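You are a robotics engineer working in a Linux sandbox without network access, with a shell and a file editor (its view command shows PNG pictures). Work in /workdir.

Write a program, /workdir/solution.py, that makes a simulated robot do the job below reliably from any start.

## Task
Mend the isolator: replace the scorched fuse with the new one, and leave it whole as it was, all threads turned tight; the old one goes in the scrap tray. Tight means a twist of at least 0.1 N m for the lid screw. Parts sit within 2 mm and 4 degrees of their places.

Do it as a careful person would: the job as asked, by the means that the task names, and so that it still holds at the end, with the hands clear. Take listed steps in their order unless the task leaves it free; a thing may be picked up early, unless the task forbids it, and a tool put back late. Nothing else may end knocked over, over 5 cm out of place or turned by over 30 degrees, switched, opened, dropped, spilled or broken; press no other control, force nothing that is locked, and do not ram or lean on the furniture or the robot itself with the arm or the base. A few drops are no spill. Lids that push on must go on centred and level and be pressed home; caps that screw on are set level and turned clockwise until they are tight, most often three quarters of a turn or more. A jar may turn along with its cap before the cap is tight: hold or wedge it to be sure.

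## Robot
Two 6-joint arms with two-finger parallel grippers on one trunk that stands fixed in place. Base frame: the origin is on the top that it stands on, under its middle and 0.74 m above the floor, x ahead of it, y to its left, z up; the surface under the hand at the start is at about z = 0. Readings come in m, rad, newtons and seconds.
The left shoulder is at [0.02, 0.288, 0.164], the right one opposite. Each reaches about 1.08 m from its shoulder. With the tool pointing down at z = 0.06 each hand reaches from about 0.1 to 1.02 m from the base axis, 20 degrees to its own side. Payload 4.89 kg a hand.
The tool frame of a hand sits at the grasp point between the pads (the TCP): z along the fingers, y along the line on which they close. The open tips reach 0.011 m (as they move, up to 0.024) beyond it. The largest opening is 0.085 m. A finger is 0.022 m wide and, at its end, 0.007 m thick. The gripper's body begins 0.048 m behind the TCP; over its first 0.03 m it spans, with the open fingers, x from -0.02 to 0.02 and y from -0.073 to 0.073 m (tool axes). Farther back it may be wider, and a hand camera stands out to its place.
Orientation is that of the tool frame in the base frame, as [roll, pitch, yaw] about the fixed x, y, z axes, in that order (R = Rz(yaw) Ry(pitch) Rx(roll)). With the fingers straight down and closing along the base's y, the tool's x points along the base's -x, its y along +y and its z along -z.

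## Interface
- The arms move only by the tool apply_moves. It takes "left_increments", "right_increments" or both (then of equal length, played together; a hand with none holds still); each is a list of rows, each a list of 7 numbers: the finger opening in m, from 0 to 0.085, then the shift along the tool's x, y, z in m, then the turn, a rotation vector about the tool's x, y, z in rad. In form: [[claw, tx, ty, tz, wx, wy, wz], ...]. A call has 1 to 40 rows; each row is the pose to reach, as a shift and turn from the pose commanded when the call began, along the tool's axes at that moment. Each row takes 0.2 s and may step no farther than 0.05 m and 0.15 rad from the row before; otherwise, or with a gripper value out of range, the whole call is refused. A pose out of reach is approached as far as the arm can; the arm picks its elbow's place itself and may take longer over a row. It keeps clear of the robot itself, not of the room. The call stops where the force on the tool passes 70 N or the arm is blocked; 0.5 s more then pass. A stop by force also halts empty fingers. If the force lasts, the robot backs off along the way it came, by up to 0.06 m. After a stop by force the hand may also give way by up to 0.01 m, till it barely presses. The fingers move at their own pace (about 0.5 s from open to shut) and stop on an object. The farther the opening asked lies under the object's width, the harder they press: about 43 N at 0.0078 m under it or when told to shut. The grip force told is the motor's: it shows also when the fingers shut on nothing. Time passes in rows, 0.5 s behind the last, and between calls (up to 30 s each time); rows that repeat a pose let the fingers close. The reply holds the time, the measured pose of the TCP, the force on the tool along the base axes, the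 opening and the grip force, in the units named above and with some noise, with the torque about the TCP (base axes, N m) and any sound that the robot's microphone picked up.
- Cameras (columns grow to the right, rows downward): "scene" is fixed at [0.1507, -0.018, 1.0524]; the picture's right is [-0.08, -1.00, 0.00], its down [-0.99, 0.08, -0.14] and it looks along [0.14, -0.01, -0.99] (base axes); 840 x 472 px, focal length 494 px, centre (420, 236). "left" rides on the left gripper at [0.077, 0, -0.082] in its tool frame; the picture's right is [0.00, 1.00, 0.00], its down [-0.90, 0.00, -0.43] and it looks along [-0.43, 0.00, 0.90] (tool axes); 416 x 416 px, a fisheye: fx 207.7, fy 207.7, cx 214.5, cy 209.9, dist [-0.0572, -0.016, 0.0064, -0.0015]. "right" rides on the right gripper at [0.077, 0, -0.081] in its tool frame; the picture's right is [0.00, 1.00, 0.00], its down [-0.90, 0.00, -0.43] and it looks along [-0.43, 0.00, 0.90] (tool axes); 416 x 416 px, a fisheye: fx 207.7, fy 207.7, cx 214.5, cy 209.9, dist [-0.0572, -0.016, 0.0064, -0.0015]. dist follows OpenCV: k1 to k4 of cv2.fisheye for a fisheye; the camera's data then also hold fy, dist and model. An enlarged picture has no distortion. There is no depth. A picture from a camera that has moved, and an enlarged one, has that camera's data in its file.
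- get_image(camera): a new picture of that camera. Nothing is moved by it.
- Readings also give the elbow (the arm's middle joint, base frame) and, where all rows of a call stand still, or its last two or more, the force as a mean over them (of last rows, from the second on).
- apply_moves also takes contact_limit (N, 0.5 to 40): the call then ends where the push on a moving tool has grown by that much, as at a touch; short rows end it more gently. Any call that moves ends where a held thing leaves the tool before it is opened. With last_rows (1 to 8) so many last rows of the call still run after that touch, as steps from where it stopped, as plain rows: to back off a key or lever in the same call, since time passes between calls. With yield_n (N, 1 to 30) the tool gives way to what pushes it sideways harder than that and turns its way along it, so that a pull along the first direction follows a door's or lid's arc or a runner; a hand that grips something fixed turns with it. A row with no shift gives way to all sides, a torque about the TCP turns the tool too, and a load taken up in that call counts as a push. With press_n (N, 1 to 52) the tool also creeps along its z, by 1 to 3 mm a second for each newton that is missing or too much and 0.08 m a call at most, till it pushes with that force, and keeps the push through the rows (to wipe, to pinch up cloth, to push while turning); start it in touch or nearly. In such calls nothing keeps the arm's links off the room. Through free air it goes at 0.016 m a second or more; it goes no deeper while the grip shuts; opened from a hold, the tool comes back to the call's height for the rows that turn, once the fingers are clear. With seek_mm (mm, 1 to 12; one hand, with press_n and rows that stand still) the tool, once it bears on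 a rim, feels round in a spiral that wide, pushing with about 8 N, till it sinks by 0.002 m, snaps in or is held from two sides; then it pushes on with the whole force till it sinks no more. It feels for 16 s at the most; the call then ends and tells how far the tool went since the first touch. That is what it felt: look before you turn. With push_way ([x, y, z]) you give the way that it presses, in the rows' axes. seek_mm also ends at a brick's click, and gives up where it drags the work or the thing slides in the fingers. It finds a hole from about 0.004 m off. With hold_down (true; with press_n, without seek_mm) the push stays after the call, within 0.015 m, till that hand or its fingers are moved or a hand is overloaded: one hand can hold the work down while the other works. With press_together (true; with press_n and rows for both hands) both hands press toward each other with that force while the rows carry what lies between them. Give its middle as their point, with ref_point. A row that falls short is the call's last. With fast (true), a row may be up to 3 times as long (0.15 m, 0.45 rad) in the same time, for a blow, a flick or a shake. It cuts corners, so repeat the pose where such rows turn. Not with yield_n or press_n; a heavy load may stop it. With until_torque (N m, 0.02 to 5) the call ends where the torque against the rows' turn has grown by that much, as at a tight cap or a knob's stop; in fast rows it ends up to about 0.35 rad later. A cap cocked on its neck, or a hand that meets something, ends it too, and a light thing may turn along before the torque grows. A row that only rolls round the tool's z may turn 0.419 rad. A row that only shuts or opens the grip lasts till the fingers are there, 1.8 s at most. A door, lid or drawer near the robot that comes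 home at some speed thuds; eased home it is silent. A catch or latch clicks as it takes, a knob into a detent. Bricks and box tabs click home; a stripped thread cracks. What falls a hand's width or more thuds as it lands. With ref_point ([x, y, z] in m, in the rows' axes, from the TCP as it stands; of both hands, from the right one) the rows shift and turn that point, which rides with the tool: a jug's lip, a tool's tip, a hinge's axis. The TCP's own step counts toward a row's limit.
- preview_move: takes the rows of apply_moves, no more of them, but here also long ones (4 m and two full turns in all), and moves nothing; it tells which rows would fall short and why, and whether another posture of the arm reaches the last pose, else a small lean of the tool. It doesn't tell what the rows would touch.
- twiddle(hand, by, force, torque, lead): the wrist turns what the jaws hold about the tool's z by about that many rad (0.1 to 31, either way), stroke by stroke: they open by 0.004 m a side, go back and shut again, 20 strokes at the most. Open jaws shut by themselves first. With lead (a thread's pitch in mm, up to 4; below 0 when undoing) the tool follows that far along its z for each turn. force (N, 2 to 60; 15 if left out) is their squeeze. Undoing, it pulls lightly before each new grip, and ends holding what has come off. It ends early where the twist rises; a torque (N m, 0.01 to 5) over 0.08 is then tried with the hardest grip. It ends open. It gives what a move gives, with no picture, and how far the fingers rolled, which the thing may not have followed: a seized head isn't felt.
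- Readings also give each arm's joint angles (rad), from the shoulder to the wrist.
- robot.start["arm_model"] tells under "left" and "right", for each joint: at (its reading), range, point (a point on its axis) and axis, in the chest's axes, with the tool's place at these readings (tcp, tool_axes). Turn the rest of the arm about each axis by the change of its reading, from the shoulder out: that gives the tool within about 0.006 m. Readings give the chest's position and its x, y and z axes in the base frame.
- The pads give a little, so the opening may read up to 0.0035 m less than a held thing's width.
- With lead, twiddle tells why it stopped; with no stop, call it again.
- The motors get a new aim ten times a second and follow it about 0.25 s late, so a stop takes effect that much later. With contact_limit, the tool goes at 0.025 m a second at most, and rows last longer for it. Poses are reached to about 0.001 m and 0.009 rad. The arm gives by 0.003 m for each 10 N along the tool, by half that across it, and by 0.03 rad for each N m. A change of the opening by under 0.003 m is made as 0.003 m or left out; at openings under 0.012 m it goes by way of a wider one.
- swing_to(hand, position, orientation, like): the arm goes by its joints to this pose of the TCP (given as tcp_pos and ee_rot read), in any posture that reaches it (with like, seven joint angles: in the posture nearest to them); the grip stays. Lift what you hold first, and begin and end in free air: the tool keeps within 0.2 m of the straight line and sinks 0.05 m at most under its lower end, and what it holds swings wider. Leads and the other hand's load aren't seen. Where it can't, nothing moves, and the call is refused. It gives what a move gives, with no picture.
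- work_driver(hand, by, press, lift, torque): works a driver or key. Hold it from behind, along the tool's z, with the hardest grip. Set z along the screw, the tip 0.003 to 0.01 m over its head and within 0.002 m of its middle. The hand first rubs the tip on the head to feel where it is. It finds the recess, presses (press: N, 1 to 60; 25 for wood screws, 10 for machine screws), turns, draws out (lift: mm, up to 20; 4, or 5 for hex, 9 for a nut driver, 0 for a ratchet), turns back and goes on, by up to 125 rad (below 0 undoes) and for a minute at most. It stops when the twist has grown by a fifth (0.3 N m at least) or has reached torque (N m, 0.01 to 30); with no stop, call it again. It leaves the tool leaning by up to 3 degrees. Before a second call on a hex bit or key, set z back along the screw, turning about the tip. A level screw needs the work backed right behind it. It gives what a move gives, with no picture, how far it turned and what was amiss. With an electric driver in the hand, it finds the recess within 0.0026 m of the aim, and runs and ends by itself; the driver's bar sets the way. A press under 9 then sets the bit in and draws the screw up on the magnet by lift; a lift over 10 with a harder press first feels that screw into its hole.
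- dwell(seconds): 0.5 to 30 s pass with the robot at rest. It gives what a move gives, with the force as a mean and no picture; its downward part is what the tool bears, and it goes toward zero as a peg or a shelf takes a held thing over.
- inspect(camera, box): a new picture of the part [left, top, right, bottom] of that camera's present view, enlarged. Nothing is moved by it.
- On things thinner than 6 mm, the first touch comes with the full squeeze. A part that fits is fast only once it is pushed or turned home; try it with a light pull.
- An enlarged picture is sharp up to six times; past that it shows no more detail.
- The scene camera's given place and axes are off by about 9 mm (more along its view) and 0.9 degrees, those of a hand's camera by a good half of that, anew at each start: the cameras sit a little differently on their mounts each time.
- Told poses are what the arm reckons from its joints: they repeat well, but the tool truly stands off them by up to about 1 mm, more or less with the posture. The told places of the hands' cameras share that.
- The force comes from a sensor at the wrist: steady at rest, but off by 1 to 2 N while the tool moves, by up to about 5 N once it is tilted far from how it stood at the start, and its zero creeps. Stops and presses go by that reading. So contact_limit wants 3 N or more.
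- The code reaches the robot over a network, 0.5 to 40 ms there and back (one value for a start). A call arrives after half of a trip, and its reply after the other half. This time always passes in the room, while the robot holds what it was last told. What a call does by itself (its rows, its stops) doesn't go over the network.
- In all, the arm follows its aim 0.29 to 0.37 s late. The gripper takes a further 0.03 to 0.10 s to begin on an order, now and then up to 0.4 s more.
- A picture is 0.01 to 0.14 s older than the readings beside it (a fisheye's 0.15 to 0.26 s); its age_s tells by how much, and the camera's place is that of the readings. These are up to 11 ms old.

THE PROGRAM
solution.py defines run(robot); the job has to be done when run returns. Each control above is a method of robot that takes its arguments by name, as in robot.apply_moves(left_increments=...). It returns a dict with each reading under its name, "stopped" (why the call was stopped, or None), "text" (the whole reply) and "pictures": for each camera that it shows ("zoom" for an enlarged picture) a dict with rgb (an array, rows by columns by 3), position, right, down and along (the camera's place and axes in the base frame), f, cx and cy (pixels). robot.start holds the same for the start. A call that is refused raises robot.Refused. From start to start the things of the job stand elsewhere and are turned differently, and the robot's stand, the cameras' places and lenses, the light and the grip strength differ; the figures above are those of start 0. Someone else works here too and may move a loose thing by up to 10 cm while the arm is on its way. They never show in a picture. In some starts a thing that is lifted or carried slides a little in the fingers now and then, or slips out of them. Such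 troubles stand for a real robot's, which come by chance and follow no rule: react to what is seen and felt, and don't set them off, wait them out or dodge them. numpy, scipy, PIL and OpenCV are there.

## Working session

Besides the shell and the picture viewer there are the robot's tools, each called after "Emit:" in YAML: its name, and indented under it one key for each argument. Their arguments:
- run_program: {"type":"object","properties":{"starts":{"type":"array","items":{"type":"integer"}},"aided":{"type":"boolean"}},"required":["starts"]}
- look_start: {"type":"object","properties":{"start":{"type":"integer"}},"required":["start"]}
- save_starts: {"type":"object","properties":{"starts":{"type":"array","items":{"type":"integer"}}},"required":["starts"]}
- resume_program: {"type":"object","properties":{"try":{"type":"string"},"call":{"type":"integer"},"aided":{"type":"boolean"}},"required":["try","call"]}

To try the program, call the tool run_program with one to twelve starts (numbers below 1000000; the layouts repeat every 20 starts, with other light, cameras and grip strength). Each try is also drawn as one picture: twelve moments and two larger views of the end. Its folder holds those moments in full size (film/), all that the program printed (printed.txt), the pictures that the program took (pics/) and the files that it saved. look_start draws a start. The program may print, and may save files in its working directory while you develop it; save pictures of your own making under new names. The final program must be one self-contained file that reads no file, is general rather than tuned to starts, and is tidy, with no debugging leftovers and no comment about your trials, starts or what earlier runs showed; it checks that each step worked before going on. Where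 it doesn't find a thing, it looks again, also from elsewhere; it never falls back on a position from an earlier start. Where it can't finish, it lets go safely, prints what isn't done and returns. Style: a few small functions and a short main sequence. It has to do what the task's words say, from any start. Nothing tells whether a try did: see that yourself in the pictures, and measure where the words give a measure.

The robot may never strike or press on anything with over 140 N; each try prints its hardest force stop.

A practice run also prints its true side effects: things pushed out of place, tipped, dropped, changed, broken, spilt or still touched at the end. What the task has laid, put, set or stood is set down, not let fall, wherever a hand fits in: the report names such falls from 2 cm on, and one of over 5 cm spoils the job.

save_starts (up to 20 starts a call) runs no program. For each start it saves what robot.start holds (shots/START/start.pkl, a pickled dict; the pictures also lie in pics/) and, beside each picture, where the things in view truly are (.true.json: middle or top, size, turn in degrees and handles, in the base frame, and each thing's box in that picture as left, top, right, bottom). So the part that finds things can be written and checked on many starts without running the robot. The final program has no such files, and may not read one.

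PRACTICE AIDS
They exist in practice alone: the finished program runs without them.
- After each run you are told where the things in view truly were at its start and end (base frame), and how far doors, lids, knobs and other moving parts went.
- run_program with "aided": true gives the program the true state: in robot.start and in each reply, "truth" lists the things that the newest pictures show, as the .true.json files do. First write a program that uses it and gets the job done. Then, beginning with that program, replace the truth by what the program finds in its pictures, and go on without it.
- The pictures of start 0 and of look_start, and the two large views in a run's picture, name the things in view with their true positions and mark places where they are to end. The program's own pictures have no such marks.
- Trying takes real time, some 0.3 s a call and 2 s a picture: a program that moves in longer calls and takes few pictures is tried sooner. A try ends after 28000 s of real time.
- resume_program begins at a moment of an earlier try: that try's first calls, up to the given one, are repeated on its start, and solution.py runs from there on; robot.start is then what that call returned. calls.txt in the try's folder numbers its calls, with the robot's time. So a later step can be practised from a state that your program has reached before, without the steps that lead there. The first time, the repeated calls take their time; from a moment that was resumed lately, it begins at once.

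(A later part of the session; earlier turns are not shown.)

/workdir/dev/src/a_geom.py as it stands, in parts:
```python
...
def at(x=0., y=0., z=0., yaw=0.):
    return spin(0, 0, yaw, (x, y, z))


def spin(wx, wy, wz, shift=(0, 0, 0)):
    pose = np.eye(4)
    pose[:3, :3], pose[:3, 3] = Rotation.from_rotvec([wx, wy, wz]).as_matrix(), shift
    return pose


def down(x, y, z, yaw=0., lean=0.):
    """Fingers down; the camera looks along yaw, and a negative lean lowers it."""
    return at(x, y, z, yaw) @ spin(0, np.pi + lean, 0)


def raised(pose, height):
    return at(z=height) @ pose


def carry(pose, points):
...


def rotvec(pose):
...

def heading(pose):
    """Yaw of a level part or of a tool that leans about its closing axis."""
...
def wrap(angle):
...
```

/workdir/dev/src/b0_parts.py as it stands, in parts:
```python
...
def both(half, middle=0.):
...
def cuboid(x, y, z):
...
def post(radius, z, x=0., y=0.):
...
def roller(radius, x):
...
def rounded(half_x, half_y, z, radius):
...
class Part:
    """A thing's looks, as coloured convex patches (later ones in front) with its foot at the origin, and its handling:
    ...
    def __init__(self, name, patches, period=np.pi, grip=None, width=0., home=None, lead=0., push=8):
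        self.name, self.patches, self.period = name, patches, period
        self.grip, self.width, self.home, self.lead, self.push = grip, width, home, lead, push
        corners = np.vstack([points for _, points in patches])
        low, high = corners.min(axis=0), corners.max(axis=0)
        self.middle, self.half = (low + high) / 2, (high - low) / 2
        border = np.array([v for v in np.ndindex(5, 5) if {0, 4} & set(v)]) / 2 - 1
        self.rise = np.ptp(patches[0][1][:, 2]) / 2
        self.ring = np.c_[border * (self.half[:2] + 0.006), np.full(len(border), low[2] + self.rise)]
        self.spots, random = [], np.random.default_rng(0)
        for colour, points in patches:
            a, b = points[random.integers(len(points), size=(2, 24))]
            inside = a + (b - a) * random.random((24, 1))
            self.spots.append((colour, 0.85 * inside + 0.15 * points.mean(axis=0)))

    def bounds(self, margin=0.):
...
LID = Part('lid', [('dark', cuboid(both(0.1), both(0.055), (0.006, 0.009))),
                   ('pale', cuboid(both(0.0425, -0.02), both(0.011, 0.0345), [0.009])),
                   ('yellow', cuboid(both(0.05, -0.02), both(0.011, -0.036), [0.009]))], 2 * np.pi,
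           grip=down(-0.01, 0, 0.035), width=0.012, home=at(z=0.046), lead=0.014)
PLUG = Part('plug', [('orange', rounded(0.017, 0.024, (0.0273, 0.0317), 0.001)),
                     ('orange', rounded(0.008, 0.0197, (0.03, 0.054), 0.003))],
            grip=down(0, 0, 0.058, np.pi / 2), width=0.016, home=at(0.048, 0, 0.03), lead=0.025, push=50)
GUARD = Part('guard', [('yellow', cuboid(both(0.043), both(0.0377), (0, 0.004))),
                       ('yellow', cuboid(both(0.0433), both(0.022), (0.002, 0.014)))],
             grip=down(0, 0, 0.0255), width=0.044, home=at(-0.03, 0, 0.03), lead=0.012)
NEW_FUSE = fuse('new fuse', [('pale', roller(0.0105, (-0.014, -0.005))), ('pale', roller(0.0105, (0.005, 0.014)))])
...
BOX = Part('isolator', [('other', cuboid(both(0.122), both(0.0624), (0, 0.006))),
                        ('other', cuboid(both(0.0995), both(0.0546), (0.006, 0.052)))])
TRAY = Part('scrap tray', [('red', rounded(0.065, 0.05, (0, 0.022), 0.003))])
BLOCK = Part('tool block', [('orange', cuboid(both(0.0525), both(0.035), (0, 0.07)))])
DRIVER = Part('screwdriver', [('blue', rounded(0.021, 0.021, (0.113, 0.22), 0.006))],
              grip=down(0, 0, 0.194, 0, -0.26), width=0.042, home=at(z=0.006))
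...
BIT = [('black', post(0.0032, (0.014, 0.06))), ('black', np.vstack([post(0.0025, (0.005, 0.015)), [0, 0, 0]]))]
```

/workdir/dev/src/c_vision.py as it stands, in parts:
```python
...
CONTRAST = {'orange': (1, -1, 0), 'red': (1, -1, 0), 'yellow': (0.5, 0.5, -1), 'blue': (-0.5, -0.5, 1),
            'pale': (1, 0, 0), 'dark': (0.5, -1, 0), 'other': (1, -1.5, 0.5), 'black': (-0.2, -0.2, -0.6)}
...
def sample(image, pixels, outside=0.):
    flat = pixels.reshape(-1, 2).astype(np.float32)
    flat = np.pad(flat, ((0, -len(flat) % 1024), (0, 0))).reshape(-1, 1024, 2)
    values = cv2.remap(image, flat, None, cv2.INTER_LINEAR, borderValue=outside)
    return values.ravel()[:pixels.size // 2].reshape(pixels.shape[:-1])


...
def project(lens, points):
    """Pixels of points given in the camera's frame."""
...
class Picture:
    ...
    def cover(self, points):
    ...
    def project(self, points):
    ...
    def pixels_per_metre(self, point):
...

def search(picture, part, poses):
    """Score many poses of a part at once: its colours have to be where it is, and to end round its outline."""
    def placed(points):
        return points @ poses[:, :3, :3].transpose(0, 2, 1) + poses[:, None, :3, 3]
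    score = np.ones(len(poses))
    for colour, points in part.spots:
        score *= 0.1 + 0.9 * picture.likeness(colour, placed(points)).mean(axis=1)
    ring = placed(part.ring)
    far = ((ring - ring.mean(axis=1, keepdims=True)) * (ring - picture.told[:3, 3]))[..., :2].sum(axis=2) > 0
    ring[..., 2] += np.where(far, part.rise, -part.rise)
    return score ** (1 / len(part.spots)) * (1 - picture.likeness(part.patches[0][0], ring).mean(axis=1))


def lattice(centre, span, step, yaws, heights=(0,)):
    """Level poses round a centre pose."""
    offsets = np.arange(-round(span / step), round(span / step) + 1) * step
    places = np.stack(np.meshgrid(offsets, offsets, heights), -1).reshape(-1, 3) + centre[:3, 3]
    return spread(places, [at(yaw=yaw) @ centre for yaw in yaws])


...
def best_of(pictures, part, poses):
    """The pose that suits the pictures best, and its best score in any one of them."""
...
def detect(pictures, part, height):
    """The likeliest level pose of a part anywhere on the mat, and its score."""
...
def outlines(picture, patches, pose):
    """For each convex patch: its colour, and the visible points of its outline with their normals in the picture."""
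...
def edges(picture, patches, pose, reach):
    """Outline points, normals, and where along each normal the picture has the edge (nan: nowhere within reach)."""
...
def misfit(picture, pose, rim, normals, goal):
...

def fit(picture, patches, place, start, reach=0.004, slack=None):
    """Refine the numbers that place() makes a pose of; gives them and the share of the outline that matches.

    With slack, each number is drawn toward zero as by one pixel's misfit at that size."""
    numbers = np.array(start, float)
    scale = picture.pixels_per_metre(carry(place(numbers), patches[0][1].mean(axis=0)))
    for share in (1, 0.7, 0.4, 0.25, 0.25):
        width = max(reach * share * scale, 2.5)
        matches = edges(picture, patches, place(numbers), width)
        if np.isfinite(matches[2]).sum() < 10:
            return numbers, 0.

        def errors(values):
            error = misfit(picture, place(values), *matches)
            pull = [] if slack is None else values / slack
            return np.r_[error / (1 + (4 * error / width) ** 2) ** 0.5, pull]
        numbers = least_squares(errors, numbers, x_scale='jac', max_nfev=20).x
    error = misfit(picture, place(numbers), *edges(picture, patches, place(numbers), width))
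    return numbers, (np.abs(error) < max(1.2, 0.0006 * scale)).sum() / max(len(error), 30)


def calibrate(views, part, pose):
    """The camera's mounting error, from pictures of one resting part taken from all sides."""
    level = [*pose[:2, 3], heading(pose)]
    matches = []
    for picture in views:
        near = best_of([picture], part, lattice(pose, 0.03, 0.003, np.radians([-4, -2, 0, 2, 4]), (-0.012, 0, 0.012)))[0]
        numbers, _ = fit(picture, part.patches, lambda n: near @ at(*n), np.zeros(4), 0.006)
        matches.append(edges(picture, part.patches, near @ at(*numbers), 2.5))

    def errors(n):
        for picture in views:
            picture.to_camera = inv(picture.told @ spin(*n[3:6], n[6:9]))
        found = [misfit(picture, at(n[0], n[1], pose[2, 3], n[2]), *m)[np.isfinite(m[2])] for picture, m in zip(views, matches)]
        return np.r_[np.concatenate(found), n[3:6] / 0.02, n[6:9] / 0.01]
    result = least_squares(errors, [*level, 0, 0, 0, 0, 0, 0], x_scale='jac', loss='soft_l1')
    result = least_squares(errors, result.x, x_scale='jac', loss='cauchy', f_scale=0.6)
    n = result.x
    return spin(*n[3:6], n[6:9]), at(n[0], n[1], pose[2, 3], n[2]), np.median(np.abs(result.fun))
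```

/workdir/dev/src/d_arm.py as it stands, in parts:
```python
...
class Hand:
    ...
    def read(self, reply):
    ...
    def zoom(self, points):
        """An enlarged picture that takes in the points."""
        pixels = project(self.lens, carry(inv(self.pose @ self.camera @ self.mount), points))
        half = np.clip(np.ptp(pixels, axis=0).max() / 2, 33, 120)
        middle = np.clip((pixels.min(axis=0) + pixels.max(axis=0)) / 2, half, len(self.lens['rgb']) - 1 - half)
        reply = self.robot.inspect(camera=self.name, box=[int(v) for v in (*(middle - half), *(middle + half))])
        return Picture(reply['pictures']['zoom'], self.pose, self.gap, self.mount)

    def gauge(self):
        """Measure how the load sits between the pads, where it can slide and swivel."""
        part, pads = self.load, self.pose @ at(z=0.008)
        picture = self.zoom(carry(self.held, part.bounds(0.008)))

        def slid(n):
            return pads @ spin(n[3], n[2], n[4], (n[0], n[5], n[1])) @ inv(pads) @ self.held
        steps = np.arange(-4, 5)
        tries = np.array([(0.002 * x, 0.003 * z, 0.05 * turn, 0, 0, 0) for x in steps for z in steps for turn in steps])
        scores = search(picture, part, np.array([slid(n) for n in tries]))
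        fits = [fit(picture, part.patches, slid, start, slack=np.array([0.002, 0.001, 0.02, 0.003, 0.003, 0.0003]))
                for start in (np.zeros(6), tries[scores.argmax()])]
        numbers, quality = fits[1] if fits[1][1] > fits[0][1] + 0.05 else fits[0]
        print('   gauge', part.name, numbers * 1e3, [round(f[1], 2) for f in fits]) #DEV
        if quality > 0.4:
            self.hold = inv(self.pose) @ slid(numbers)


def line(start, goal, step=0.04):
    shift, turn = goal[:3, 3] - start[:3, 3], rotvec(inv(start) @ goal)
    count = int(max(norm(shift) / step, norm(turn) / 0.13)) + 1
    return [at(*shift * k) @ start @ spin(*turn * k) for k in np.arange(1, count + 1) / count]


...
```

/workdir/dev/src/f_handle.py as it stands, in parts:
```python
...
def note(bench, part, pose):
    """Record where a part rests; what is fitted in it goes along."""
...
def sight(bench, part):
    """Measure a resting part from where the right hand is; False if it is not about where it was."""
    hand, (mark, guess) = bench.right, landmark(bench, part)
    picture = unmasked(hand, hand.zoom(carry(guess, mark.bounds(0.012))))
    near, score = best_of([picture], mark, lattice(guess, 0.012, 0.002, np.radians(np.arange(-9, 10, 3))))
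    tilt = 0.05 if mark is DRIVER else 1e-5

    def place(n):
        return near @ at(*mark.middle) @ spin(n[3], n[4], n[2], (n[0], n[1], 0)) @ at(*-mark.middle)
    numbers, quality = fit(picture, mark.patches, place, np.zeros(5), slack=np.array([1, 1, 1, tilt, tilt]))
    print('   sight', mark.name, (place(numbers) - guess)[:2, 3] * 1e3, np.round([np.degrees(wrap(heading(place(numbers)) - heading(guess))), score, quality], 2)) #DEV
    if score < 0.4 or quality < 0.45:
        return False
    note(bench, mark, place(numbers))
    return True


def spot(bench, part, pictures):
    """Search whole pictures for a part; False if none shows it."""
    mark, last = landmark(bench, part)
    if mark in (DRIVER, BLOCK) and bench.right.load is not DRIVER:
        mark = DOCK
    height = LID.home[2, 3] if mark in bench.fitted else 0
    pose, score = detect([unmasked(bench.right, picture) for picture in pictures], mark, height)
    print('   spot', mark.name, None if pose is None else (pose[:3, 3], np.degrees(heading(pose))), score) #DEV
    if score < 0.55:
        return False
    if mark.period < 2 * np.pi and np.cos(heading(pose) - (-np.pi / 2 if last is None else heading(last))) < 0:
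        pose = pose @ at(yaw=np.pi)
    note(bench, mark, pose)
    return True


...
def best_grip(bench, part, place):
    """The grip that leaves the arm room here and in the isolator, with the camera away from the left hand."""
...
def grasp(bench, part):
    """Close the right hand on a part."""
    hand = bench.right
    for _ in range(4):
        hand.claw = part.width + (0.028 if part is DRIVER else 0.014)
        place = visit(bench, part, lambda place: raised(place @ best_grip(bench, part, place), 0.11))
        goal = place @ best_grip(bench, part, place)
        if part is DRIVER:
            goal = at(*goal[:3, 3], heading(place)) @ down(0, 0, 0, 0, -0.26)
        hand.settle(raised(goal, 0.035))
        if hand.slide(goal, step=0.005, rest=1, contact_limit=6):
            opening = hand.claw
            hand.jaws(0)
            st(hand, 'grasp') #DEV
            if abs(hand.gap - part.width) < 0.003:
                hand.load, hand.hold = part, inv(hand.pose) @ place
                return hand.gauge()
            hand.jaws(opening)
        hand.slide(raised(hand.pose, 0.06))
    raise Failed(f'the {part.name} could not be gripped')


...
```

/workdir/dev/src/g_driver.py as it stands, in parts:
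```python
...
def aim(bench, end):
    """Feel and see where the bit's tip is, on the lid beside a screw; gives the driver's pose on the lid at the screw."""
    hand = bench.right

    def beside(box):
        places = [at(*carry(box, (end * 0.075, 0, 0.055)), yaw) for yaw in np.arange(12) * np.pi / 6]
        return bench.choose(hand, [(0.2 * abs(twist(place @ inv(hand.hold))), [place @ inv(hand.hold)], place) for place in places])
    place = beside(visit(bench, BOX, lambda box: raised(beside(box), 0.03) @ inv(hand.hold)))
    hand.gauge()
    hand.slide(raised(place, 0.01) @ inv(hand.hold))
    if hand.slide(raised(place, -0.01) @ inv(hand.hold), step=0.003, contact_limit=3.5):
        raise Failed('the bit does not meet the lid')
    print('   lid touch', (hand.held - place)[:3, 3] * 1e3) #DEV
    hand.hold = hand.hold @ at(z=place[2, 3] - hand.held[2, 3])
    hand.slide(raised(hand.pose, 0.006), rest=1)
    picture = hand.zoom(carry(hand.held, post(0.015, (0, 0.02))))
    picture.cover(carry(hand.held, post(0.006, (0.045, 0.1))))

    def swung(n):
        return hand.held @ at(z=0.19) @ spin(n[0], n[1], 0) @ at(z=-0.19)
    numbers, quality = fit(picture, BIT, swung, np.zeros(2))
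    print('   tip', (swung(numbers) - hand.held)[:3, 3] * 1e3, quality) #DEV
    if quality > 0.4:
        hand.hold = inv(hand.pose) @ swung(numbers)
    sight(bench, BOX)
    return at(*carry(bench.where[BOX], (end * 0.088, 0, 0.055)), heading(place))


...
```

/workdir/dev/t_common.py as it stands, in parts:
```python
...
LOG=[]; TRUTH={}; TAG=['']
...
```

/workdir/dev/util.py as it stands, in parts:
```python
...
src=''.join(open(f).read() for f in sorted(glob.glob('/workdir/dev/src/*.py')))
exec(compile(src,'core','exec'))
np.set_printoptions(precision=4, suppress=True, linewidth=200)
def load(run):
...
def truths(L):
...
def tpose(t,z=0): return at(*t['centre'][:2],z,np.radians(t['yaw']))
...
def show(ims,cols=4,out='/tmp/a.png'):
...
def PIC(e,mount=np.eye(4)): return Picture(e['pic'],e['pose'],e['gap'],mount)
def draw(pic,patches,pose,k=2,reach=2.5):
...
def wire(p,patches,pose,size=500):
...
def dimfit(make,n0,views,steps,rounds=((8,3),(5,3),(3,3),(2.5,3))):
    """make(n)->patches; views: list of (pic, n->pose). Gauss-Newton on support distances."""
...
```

View /tmp/a.png

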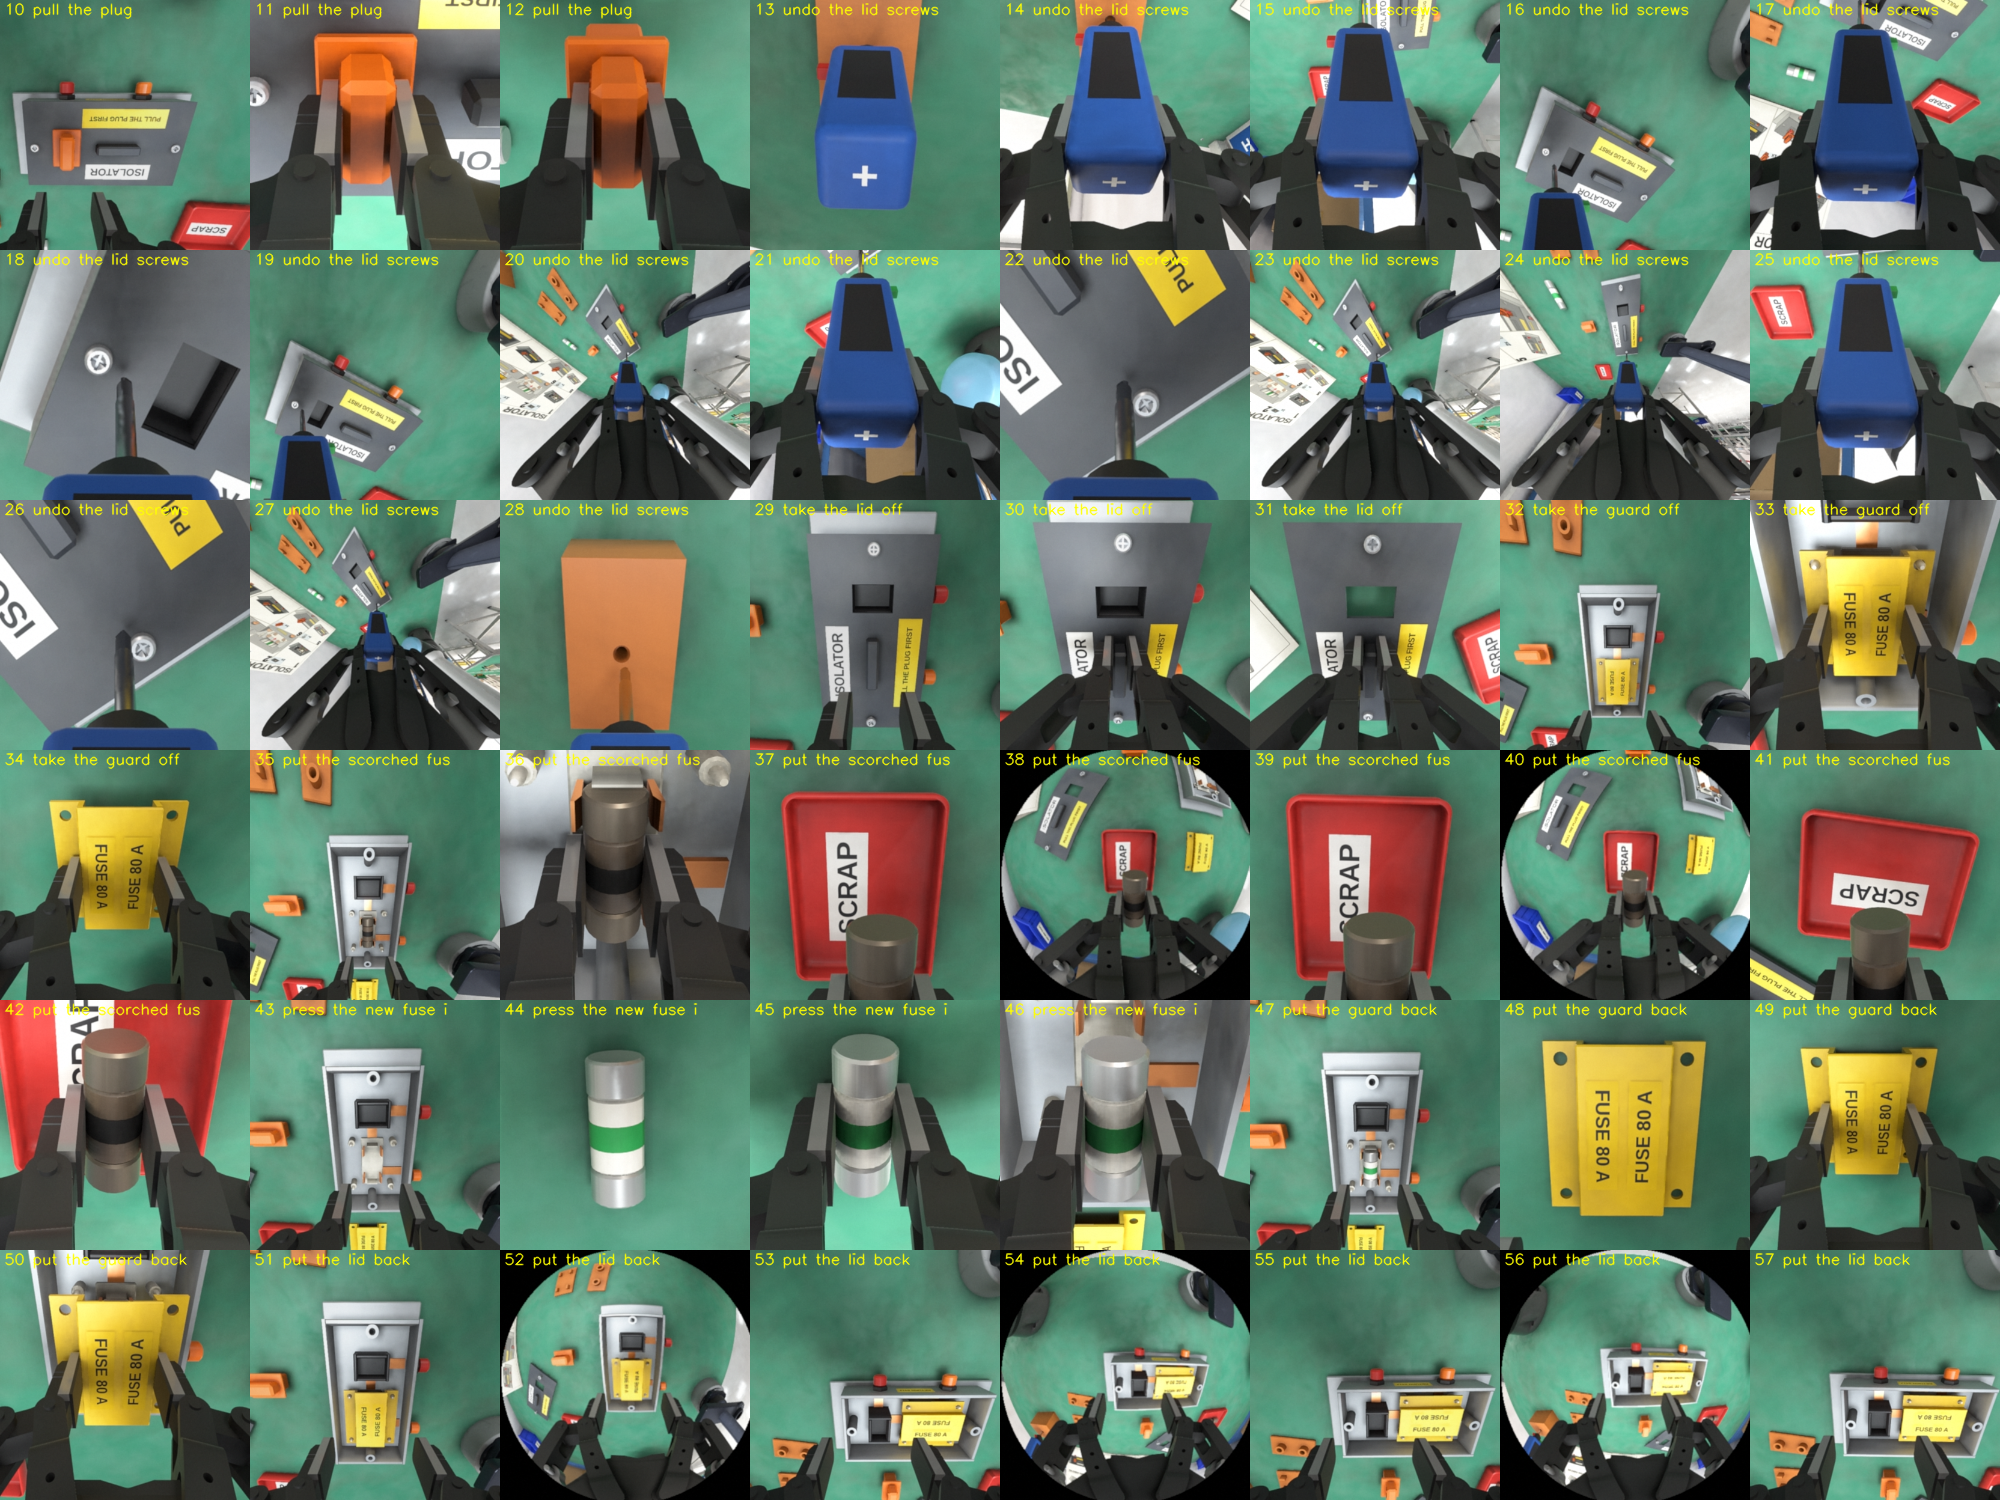

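```bash
cd /workdir/dev; python3 - <<'EOF'
p='src/c_vision.py'; s=open(p).read()
s=s.replace('''    def placed(points):
        return points @ poses[:, :3, :3].transpose(0, 2, 1) + poses[:, None, :3, 3]
    score = np.ones(len(poses))''','''    score = np.ones(len(poses))''').replace("placed(points)","placed(poses, points)").replace("placed(part.ring)","placed(poses, part.ring)")
s=s.replace('''def search(''','''def placed(poses, points):
    return points @ poses[:, :3, :3].transpose(0, 2, 1) + poses[:, None, :3, 3]


def search(''')
a=s.index('def fit('); b=s.index('def calibrate(')
s=s[:a]+'''def sharpest(picture, part, poses):
    """Of poses round the middle one, the index of that whose colours and outline suit the picture best."""
    middle, falls = poses[len(poses) // 2], [np.zeros((len(poses), 1))]
    step = max(1., 0.0012 * picture.pixels_per_metre(carry(middle, part.middle)))
    for colour, rim, normals in outlines(picture, part.patches, middle):
        image = cv2.GaussianBlur(picture.rgb @ np.float32(CONTRAST[colour]), (0, 0), step / 2)
        pixels = picture.project(placed(poses, rim))
        falls.append(sample(image, pixels - step * normals, np.nan) - sample(image, pixels + step * normals, np.nan))
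    crisp = np.tanh(np.nan_to_num(np.hstack(falls)).clip(0) / 20).mean(axis=1)
    return (search(picture, part, poses) * (0.1 + crisp)).argmax()


def agreement(picture, patches, pose):
    """The share of the outline that lies on edges, in the direction where it is least."""
    within = max(1.2, 0.0006 * picture.pixels_per_metre(carry(pose, patches[0][1].mean(axis=0))))
    rim, normals, goal = edges(picture, patches, pose, 2 * within)
    good = normals[np.abs(misfit(picture, pose, rim, normals, goal)) < within]
    return np.linalg.eigvals(inv(normals.T @ normals + np.eye(2)) @ good.T @ good).real.min()


def fit(picture, patches, place, slack, reach=0.003):
    """The pose, made by place() of some numbers near zero, that lays the outline on the picture's edges.

    Each number is drawn toward zero as by one pixel's misfit where it is as large as its slack."""
    numbers = np.zeros(len(slack))
    scale = picture.pixels_per_metre(carry(place(numbers), patches[0][1].mean(axis=0)))
    for share in (1, 0.7, 0.4, 0.25):
        width = max(reach * share * scale, 2.5)
        matches = edges(picture, patches, place(numbers), width)

        def errors(values):
            error = misfit(picture, place(values * slack), *matches)[np.isfinite(matches[2])]
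            return np.r_[error, values]
        numbers = least_squares(errors, numbers / slack, loss='cauchy', f_scale=width / 4, max_nfev=20).x * slack
    return place(numbers)


def locate(picture, part, guess, span, heights=(0,), tilt=1e-5):
    """The pose of a resting part near a guess."""
    poses = lattice(guess, span, 0.002, np.arange(-8, 9) * min(0.002 / part.half.max(), 0.03), heights)
    near = poses[sharpest(picture, part, poses)] @ at(*part.middle)
    slack = np.array([0.005, 0.005, 0.005 if len(heights) > 1 else 1e-6, tilt, tilt, 0.1])
    return fit(picture, part.patches, lambda n: near @ spin(*n[3:], n[:3]) @ at(*-part.middle), slack)


'''+s[b:]
s=s.replace('''        near = best_of([picture], part, lattice(pose, 0.03, 0.003, np.radians([-4, -2, 0, 2, 4]), (-0.012, 0, 0.012)))[0]
        numbers, _ = fit(picture, part.patches, lambda n: near @ at(*n), np.zeros(4), 0.006)
        matches.append(edges(picture, part.patches, near @ at(*numbers), 2.5))
''','''        near = best_of([picture], part, lattice(pose, 0.03, 0.003, np.radians([-4, -2, 0, 2, 4]), (-0.012, 0, 0.012)))[0]
        near = locate(picture, part, near, 0.008, np.arange(-2, 3) * 0.006)
        matches.append(edges(picture, part.patches, near, 2.5))
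''')
s=s.replace('''    flat = np.pad(flat, ((0, -len(flat) % 1024), (0, 0))).reshape(-1, 1024, 2)''','''    flat = np.pad(flat, ((0, 1024 - len(flat) % 1024), (0, 0))).reshape(-1, 1024, 2)''')
s=s.replace("places = np.stack(np.meshgrid(offsets, offsets, heights), -1)","places = np.stack(np.meshgrid(offsets, offsets, heights), -1)")
open(p,'w').write(s)

p='src/b0_parts.py'; s=open(p).read()
s=s.replace('''PLUG = Part('plug', [('orange', rounded(0.017, 0.024, (0.0273, 0.0317), 0.001)),
''','''PLUG = Part('plug', [('orange', rounded(0.017, 0.024, (0.0273, 0.0317), 0.001)),
                     ('orange', rounded(0.0111, 0.018, (0, 0.03), 0.0038)),
''')
s=s.replace("np.full(len(border), low[2] + self.rise)","np.full(len(border), patches[0][1][:, 2].min() + self.rise)")
open(p,'w').write(s)

p='src/d_arm.py'; s=open(p).read()
a=s.index('        half = np.clip(np.ptp'); b=s.index('        reply = self.robot.inspect')
s=s[:a]+'''        half, centre = np.clip(np.ptp(pixels, axis=0).max() / 2, 33, 120), len(self.lens['rgb']) / 2
        middle = np.clip((pixels.min(axis=0) + pixels.max(axis=0)) / 2, half, 2 * centre - 1 - half)
        while norm(np.abs(middle - centre) + half) > 1.08 * centre:
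            middle += 0.05 * (centre - middle)
'''+s[b:]
a=s.index('    def gauge('); b=s.index('def line(')
s=s[:a]+'''    def gauge(self):
        """Look whether the load has slid or swivelled between the pads, and if so, measure how it sits now."""
        part, pads = self.load, self.pose @ at(z=0.008)
        picture = self.zoom(carry(self.held, part.bounds(0.008)))
        LOG[-1].update(kind='gauge', part=part.name, guess=self.held) #DEV

        def slid(pose, x, z, turn):
            return pads @ spin(0, turn, 0, (x, 0, z)) @ inv(pads) @ pose
        steps = np.arange(-6, 7)
        poses = np.array([slid(self.held, 0.0015 * x, 0.002 * z, 0.03 * turn) for x in steps for z in steps for turn in steps])
        starts = self.held, poses[sharpest(picture, part, poses)]
        poses = [self.held] + [fit(picture, part.patches, lambda n: slid(start, *n), np.array([0.001, 0.001, 0.01])) for start in starts]
        scores = np.array([agreement(picture, part.patches, pose) for pose in poses])
        print('   gauge', part.name, scores.round(2), *[np.r_[(inv(self.pose) @ p - self.hold)[[0, 2], 3] * 1e3, np.degrees(rotvec(inv(self.held) @ p)[:2].sum())].round(1) for p in poses[1:]]) #DEV
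        self.hold = inv(self.pose) @ poses[(scores - [0, 0.2, 0.25]).argmax()]


'''+s[b:]
open(p,'w').write(s)

p='src/f_handle.py'; s=open(p).read()
a=s.index('    near, score = best_of([picture], mark'); b=s.index('def spot(')
s=s[:a]+'''    LOG[-1].update(kind='sight', part=mark.name, guess=guess, load=hand.load and hand.load.name, held=hand.held) #DEV
    pose = locate(picture, mark, guess, 0.012, tilt=0.02 if mark is DRIVER else 1e-5)
    print('   sight', mark.name, (pose - guess)[:2, 3] * 1e3, np.round([np.degrees(wrap(heading(pose) - heading(guess))), search(picture, mark, pose[None])[0], agreement(picture, mark.patches, pose)], 2)) #DEV
    if search(picture, mark, pose[None])[0] < 0.4 or agreement(picture, mark.patches, pose) < 0.45:
        return False
    note(bench, mark, pose)
    return True


'''+s[b:]
s=s.replace('''                hand.load, hand.hold = part, inv(hand.pose) @ place
                return hand.gauge()
''','''                shift = (inv(hand.pose) @ goal)[:3, 3]
                hand.load, hand.hold = part, at(shift[0], 0, shift[2]) @ inv(goal) @ place
                return
''')
s=s.replace('''        goal = place @ best_grip(bench, part, place)
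        if part is DRIVER:
            goal = at(*goal[:3, 3], heading(place)) @ down(0, 0, 0, 0, -0.26)
''','''        goal = place @ best_grip(bench, part, place)
''')
open(p,'w').write(s)

p='src/g_driver.py'; s=open(p).read()
a=s.index('    def swung(n)'); b=s.index('    sight(bench, BOX)')
s=s[:a]+'''    LOG[-1].update(kind='tip', guess=hand.held) #DEV
    seen = fit(picture, BIT, lambda n: hand.held @ at(z=0.19) @ spin(*n, 0) @ at(z=-0.19), np.array([0.02, 0.02]), 0.004)
    print('   tip', (seen - hand.held)[:3, 3] * 1e3, agreement(picture, BIT, seen)) #DEV
    hand.hold = inv(hand.pose) @ seen
'''+s[b:]
s=s.replace("picture.cover(carry(hand.held, post(0.006, (0.045, 0.1))))\n\n","picture.cover(carry(hand.held, post(0.006, (0.045, 0.1))))\n")
open(p,'w').write(s)

s=open('util.py').read()
s=s.replace("exec(compile(src,'core','exec'))","src='\\n'.join(l for l in src.split('\\n') if '#DEV' not in l)\nexec(compile(src,'core','exec'))\nPARTS={p.name:p for p in list(globals().values()) if isinstance(p,Part)}")
open('util.py','w').write(s)
EOF
python3 - <<'EOF'
exec(open('/workdir/dev/util.py').read())
import time
L=load('026_start0'); B=at(0.2254,-0.0656,0,np.radians(-83.776)); rng=np.random.default_rng(1)
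def T(i,n,z=0): return tpose([t for t in L[i]['truth'] if t['name']==n][0],z)
cases=[(i,LID,raised(B,.046)) for i in (10,16,19,29)]+[(i,BOX,B) for i in (32,35,43,47,51,53)]+[(13,DRIVER,T(13,'electric cross screwdriver',.006)),(28,BLOCK,T(28,'tool block'))]+[(i,TRAY,T(i,'scrap tray')) for i in (37,41)]+[(44,NEW_FUSE,T(44,'new fuse')),(48,GUARD,T(48,'yellow fuse guard'))]
ims=[]
for i,part,tp in cases:
    p=PIC(L[i],L[i]['mount']); R=[]; t=time.time()
    for k in range(5):
        g=tp@at(*rng.uniform(-.008,.008,2),0,rng.uniform(-.08,.08)); f=locate(p,part,g,0.012,tilt=0.02 if part is DRIVER else 1e-5); d=inv(tp)@f
        R.append([*d[:2,3]*1e3,np.degrees(heading(d)),search(p,part,f[None])[0],agreement(p,part.patches,f)])
    print(i,part.name,np.mean(R,0).round(2),np.ptp(R,axis=0).round(2),round((time.time()-t)/5,2))
    ims.append(cv2.resize(draw(p,part.patches,f,2),(480,480),interpolation=cv2.INTER_AREA))
show(ims,4)
for r in ['026_start0']+[f'020_start{k}' for k in (1,6,7,12,14,16,19)]:
    L=load(r); V=[PIC(e) for e in L if e['tag'] in('cal',)][:4] or [PIC(e) for e in L[3:7]]; lid=detect([PIC(e) for e in L[:3]],LID,.046)[0]; t=time.time()
    m,l,e=calibrate(V,LID,lid); print(r,np.degrees(rotvec(m)).round(2),(m[:3,3]*1e3).round(2),round(e,2),((l-tpose(truths(L)['isolator lid']))[:2,3]*1e3).round(1),round(time.time()-t,1))
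EOF
```

```text
10 lid [-0.49  0.34 -0.03  0.71  0.77] [0.02 0.   0.   0.   0.  ] 0.07
16 lid [-0.04  0.63  0.01  0.69  0.65] [0.04 0.01 0.03 0.   0.  ] 0.06
19 lid [-0.14  0.62 -0.03  0.63  0.63] [0.02 0.02 0.03 0.   0.01] 0.06
29 lid [-0.24  0.34 -0.01  0.76  0.91] [0.   0.01 0.02 0.   0.01] 0.06
32 isolator [ 0.28  0.38 -0.06  0.56  0.89] [0.01 0.03 0.04 0.   0.  ] 0.04
35 isolator [ 0.31  0.33 -0.01  0.57  0.88] [0.01 0.02 0.02 0.   0.  ] 0.04
43 isolator [0.4  0.22 0.12 0.61 0.88] [0.01 0.02 0.01 0.   0.02] 0.04
47 isolator [ 0.27 -0.08  0.15  0.6   0.9 ] [0.01 0.03 0.02 0.   0.  ] 0.04
51 isolator [0.6  0.11 0.05 0.67 0.89] [0.02 0.02 0.02 0.   0.  ] 0.04
53 isolator [0.43 1.06 0.08 0.48 0.58] [0.04 0.01 0.01 0.   0.  ] 0.05
13 screwdriver [1.2  1.01 0.15 0.81 0.97] [0.01 0.05 0.02 0.   0.01] 0.05
28 tool block [2.2  0.22 0.06 0.88 0.56] [0.01 0.01 0.01 0.   0.02] 0.04
37 scrap tray [0.32 0.35 0.02 0.77 0.62] [0.   0.01 0.01 0.   0.  ] 0.04
41 scrap tray [0.81 0.66 0.1  0.79 0.73] [0.03 0.03 0.04 0.   0.01] 0.04
44 new fuse [ 0.66 -0.25  0.31  0.84  0.5 ] [0.   0.01 0.02 0.   0.  ] 0.08
48 guard [0.23 0.65 0.2  0.91 0.5 ] [0.   0.   0.01 0.   0.  ] 0.05
026_start0 [-0.1   0.13 -0.15] [-4.02  0.17  0.76] 0.33 [-284.4 -136.5] 0.7
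020_start1 [ 0.25 -0.03  0.23] [ 4.38  1.38 -8.06] 0.22 [ 0.1 -0.2] 0.6
020_start6 [-0.53  0.52  0.19] [ 7.59 -2.87  4.19] 0.24 [-0.3 -0.3] 0.6
020_start7 [ 0.33 -0.06  0.18] [ 2.69  2.49 -6.61] 0.18 [-0.1  0.1] 0.6
020_start12 [-0.05  0.2   0.08] [3.07 0.45 1.04] 0.21 [-0.1 -0.6] 0.6
020_start14 [ 0.23 -0.01 -0.49] [-1.68  0.09 11.22] 0.21 [-0.4  0. ] 0.6
020_start16 [-0.58  0.31 -1.8 ] [-0.07 -7.59  0.08] 0.18 [-0.1  0.4] 0.6
020_start19 [0.46 0.3  0.11] [2.68 3.86 2.02] 0.23 [-0.6  0.2] 0.6
```

View /tmp/a.png

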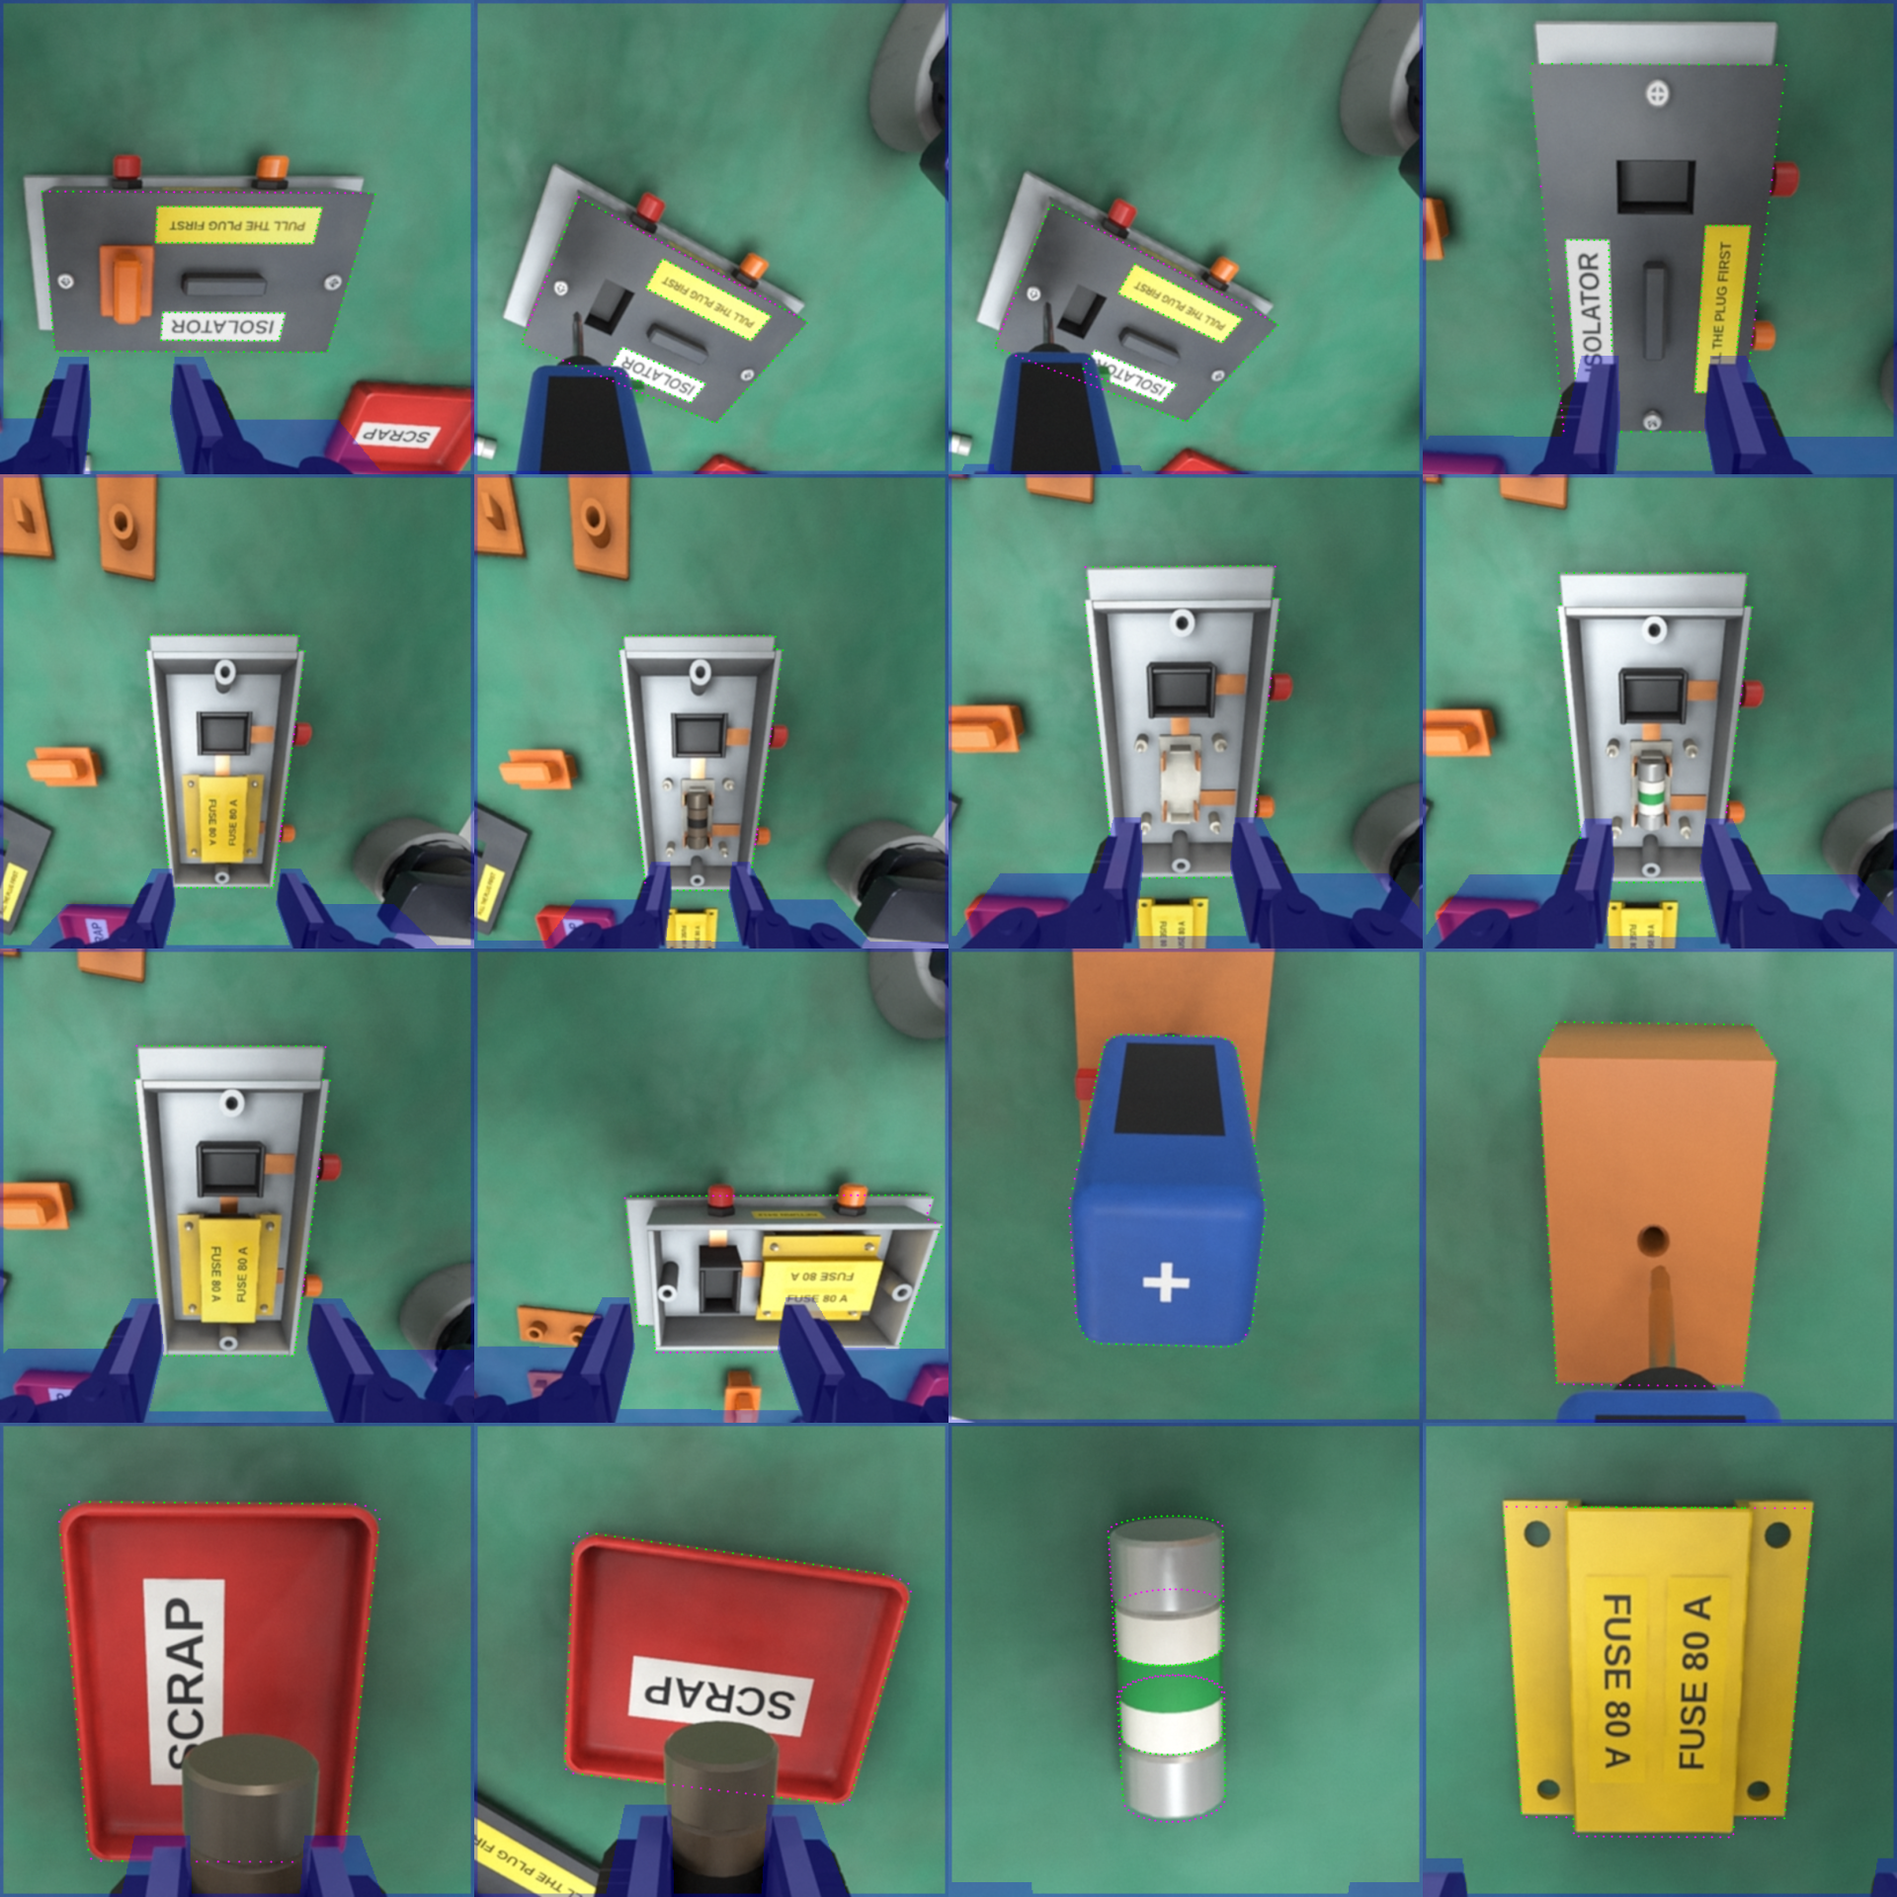

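```bash
cd /workdir/dev; python3 - <<'EOF'
exec(open('/workdir/dev/util.py').read())
L=load('026_start0'); B=at(0.2254,-0.0656,0,np.radians(-83.776)); P={i:PIC(L[i],L[i]['mount']) for i in (32,33,34,48,49,50,51,44,45,46,42)}
def guard(n): return [('yellow',cuboid(both(n[0]),(s*0.02,s*n[1]),(0,n[2]))) for s in (1,-1)]+[('yellow',cuboid(both(n[3]),(s*0.02,s*n[4]),(0,0.014))) for s in (1,-1)]+[('yellow',cuboid(both(n[3]),both(n[4]),(n[5],0.014)))]
tp=tpose([t for t in L[48]['truth'] if t['name']=='yellow fuse guard'][0])
G=lambda n: tp@at(n[6],n[7],0,n[8])
def H(i,k): return lambda n: L[i]['pose']@at(n[k],n[k+1],n[k+2])@inv(down(0,0,0.0255,np.pi))
views=[(P[48],G),(P[49],H(49,9)),(P[50],H(50,9)),(P[34],H(34,12)),(P[33],H(33,12)),(P[32],lambda n:B@at(-.03+n[15],n[16],.03))]
n=dimfit(guard,[.044,.038,.002,.044,.022,.012]+[0]*11,views,[.001]*8+[.01]+[.001]*8); print(n*1e3)
ims=[wire(p,guard(n),pl(n)) for p,pl in views]
CONTRAST['green']=(-1,1.5,-.5)
def fz(n): return [('other',roller(n[0],(0.005,n[1]))),('green',roller(n[2],both(n[3]))),('pale',roller(n[0],(-n[1],-n[3])))]
tp=at(0.4598,-0.1506,0,heading(L[44]['pose']))
def H(i,k): return lambda n: L[i]['pose']@at(n[k],n[k+1],n[k+2])@inv(down(0,0,0.0265))
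views=[(P[44],lambda n: tp@at(n[4],n[5],0,n[6])),(P[45],H(45,7)),(P[46],H(46,7))]
n=dimfit(fz,[.011,.029,.0105,.005]+[0]*6,views,[.001]*6+[.01]+[.001]*3); print(n*1e3)
ims+=[wire(p,fz(n),pl(n)) for p,pl in views[::2]]
show(ims,4)
EOF
```

```text
median 0.20782583190467696 690
[43.1878 37.529   4.5788 43.3035 21.7311 11.5435  1.7503  0.6681  3.8736  1.5684 -0.2927  1.7149  0.7239 -0.1634  2.3087  0.724   0.4055]
median 0.3264726645317437 359
[10.8525 28.3794 10.6382  5.0361 -0.2645 -0.0148 40.3388  0.1562  0.0398  1.3661]
```

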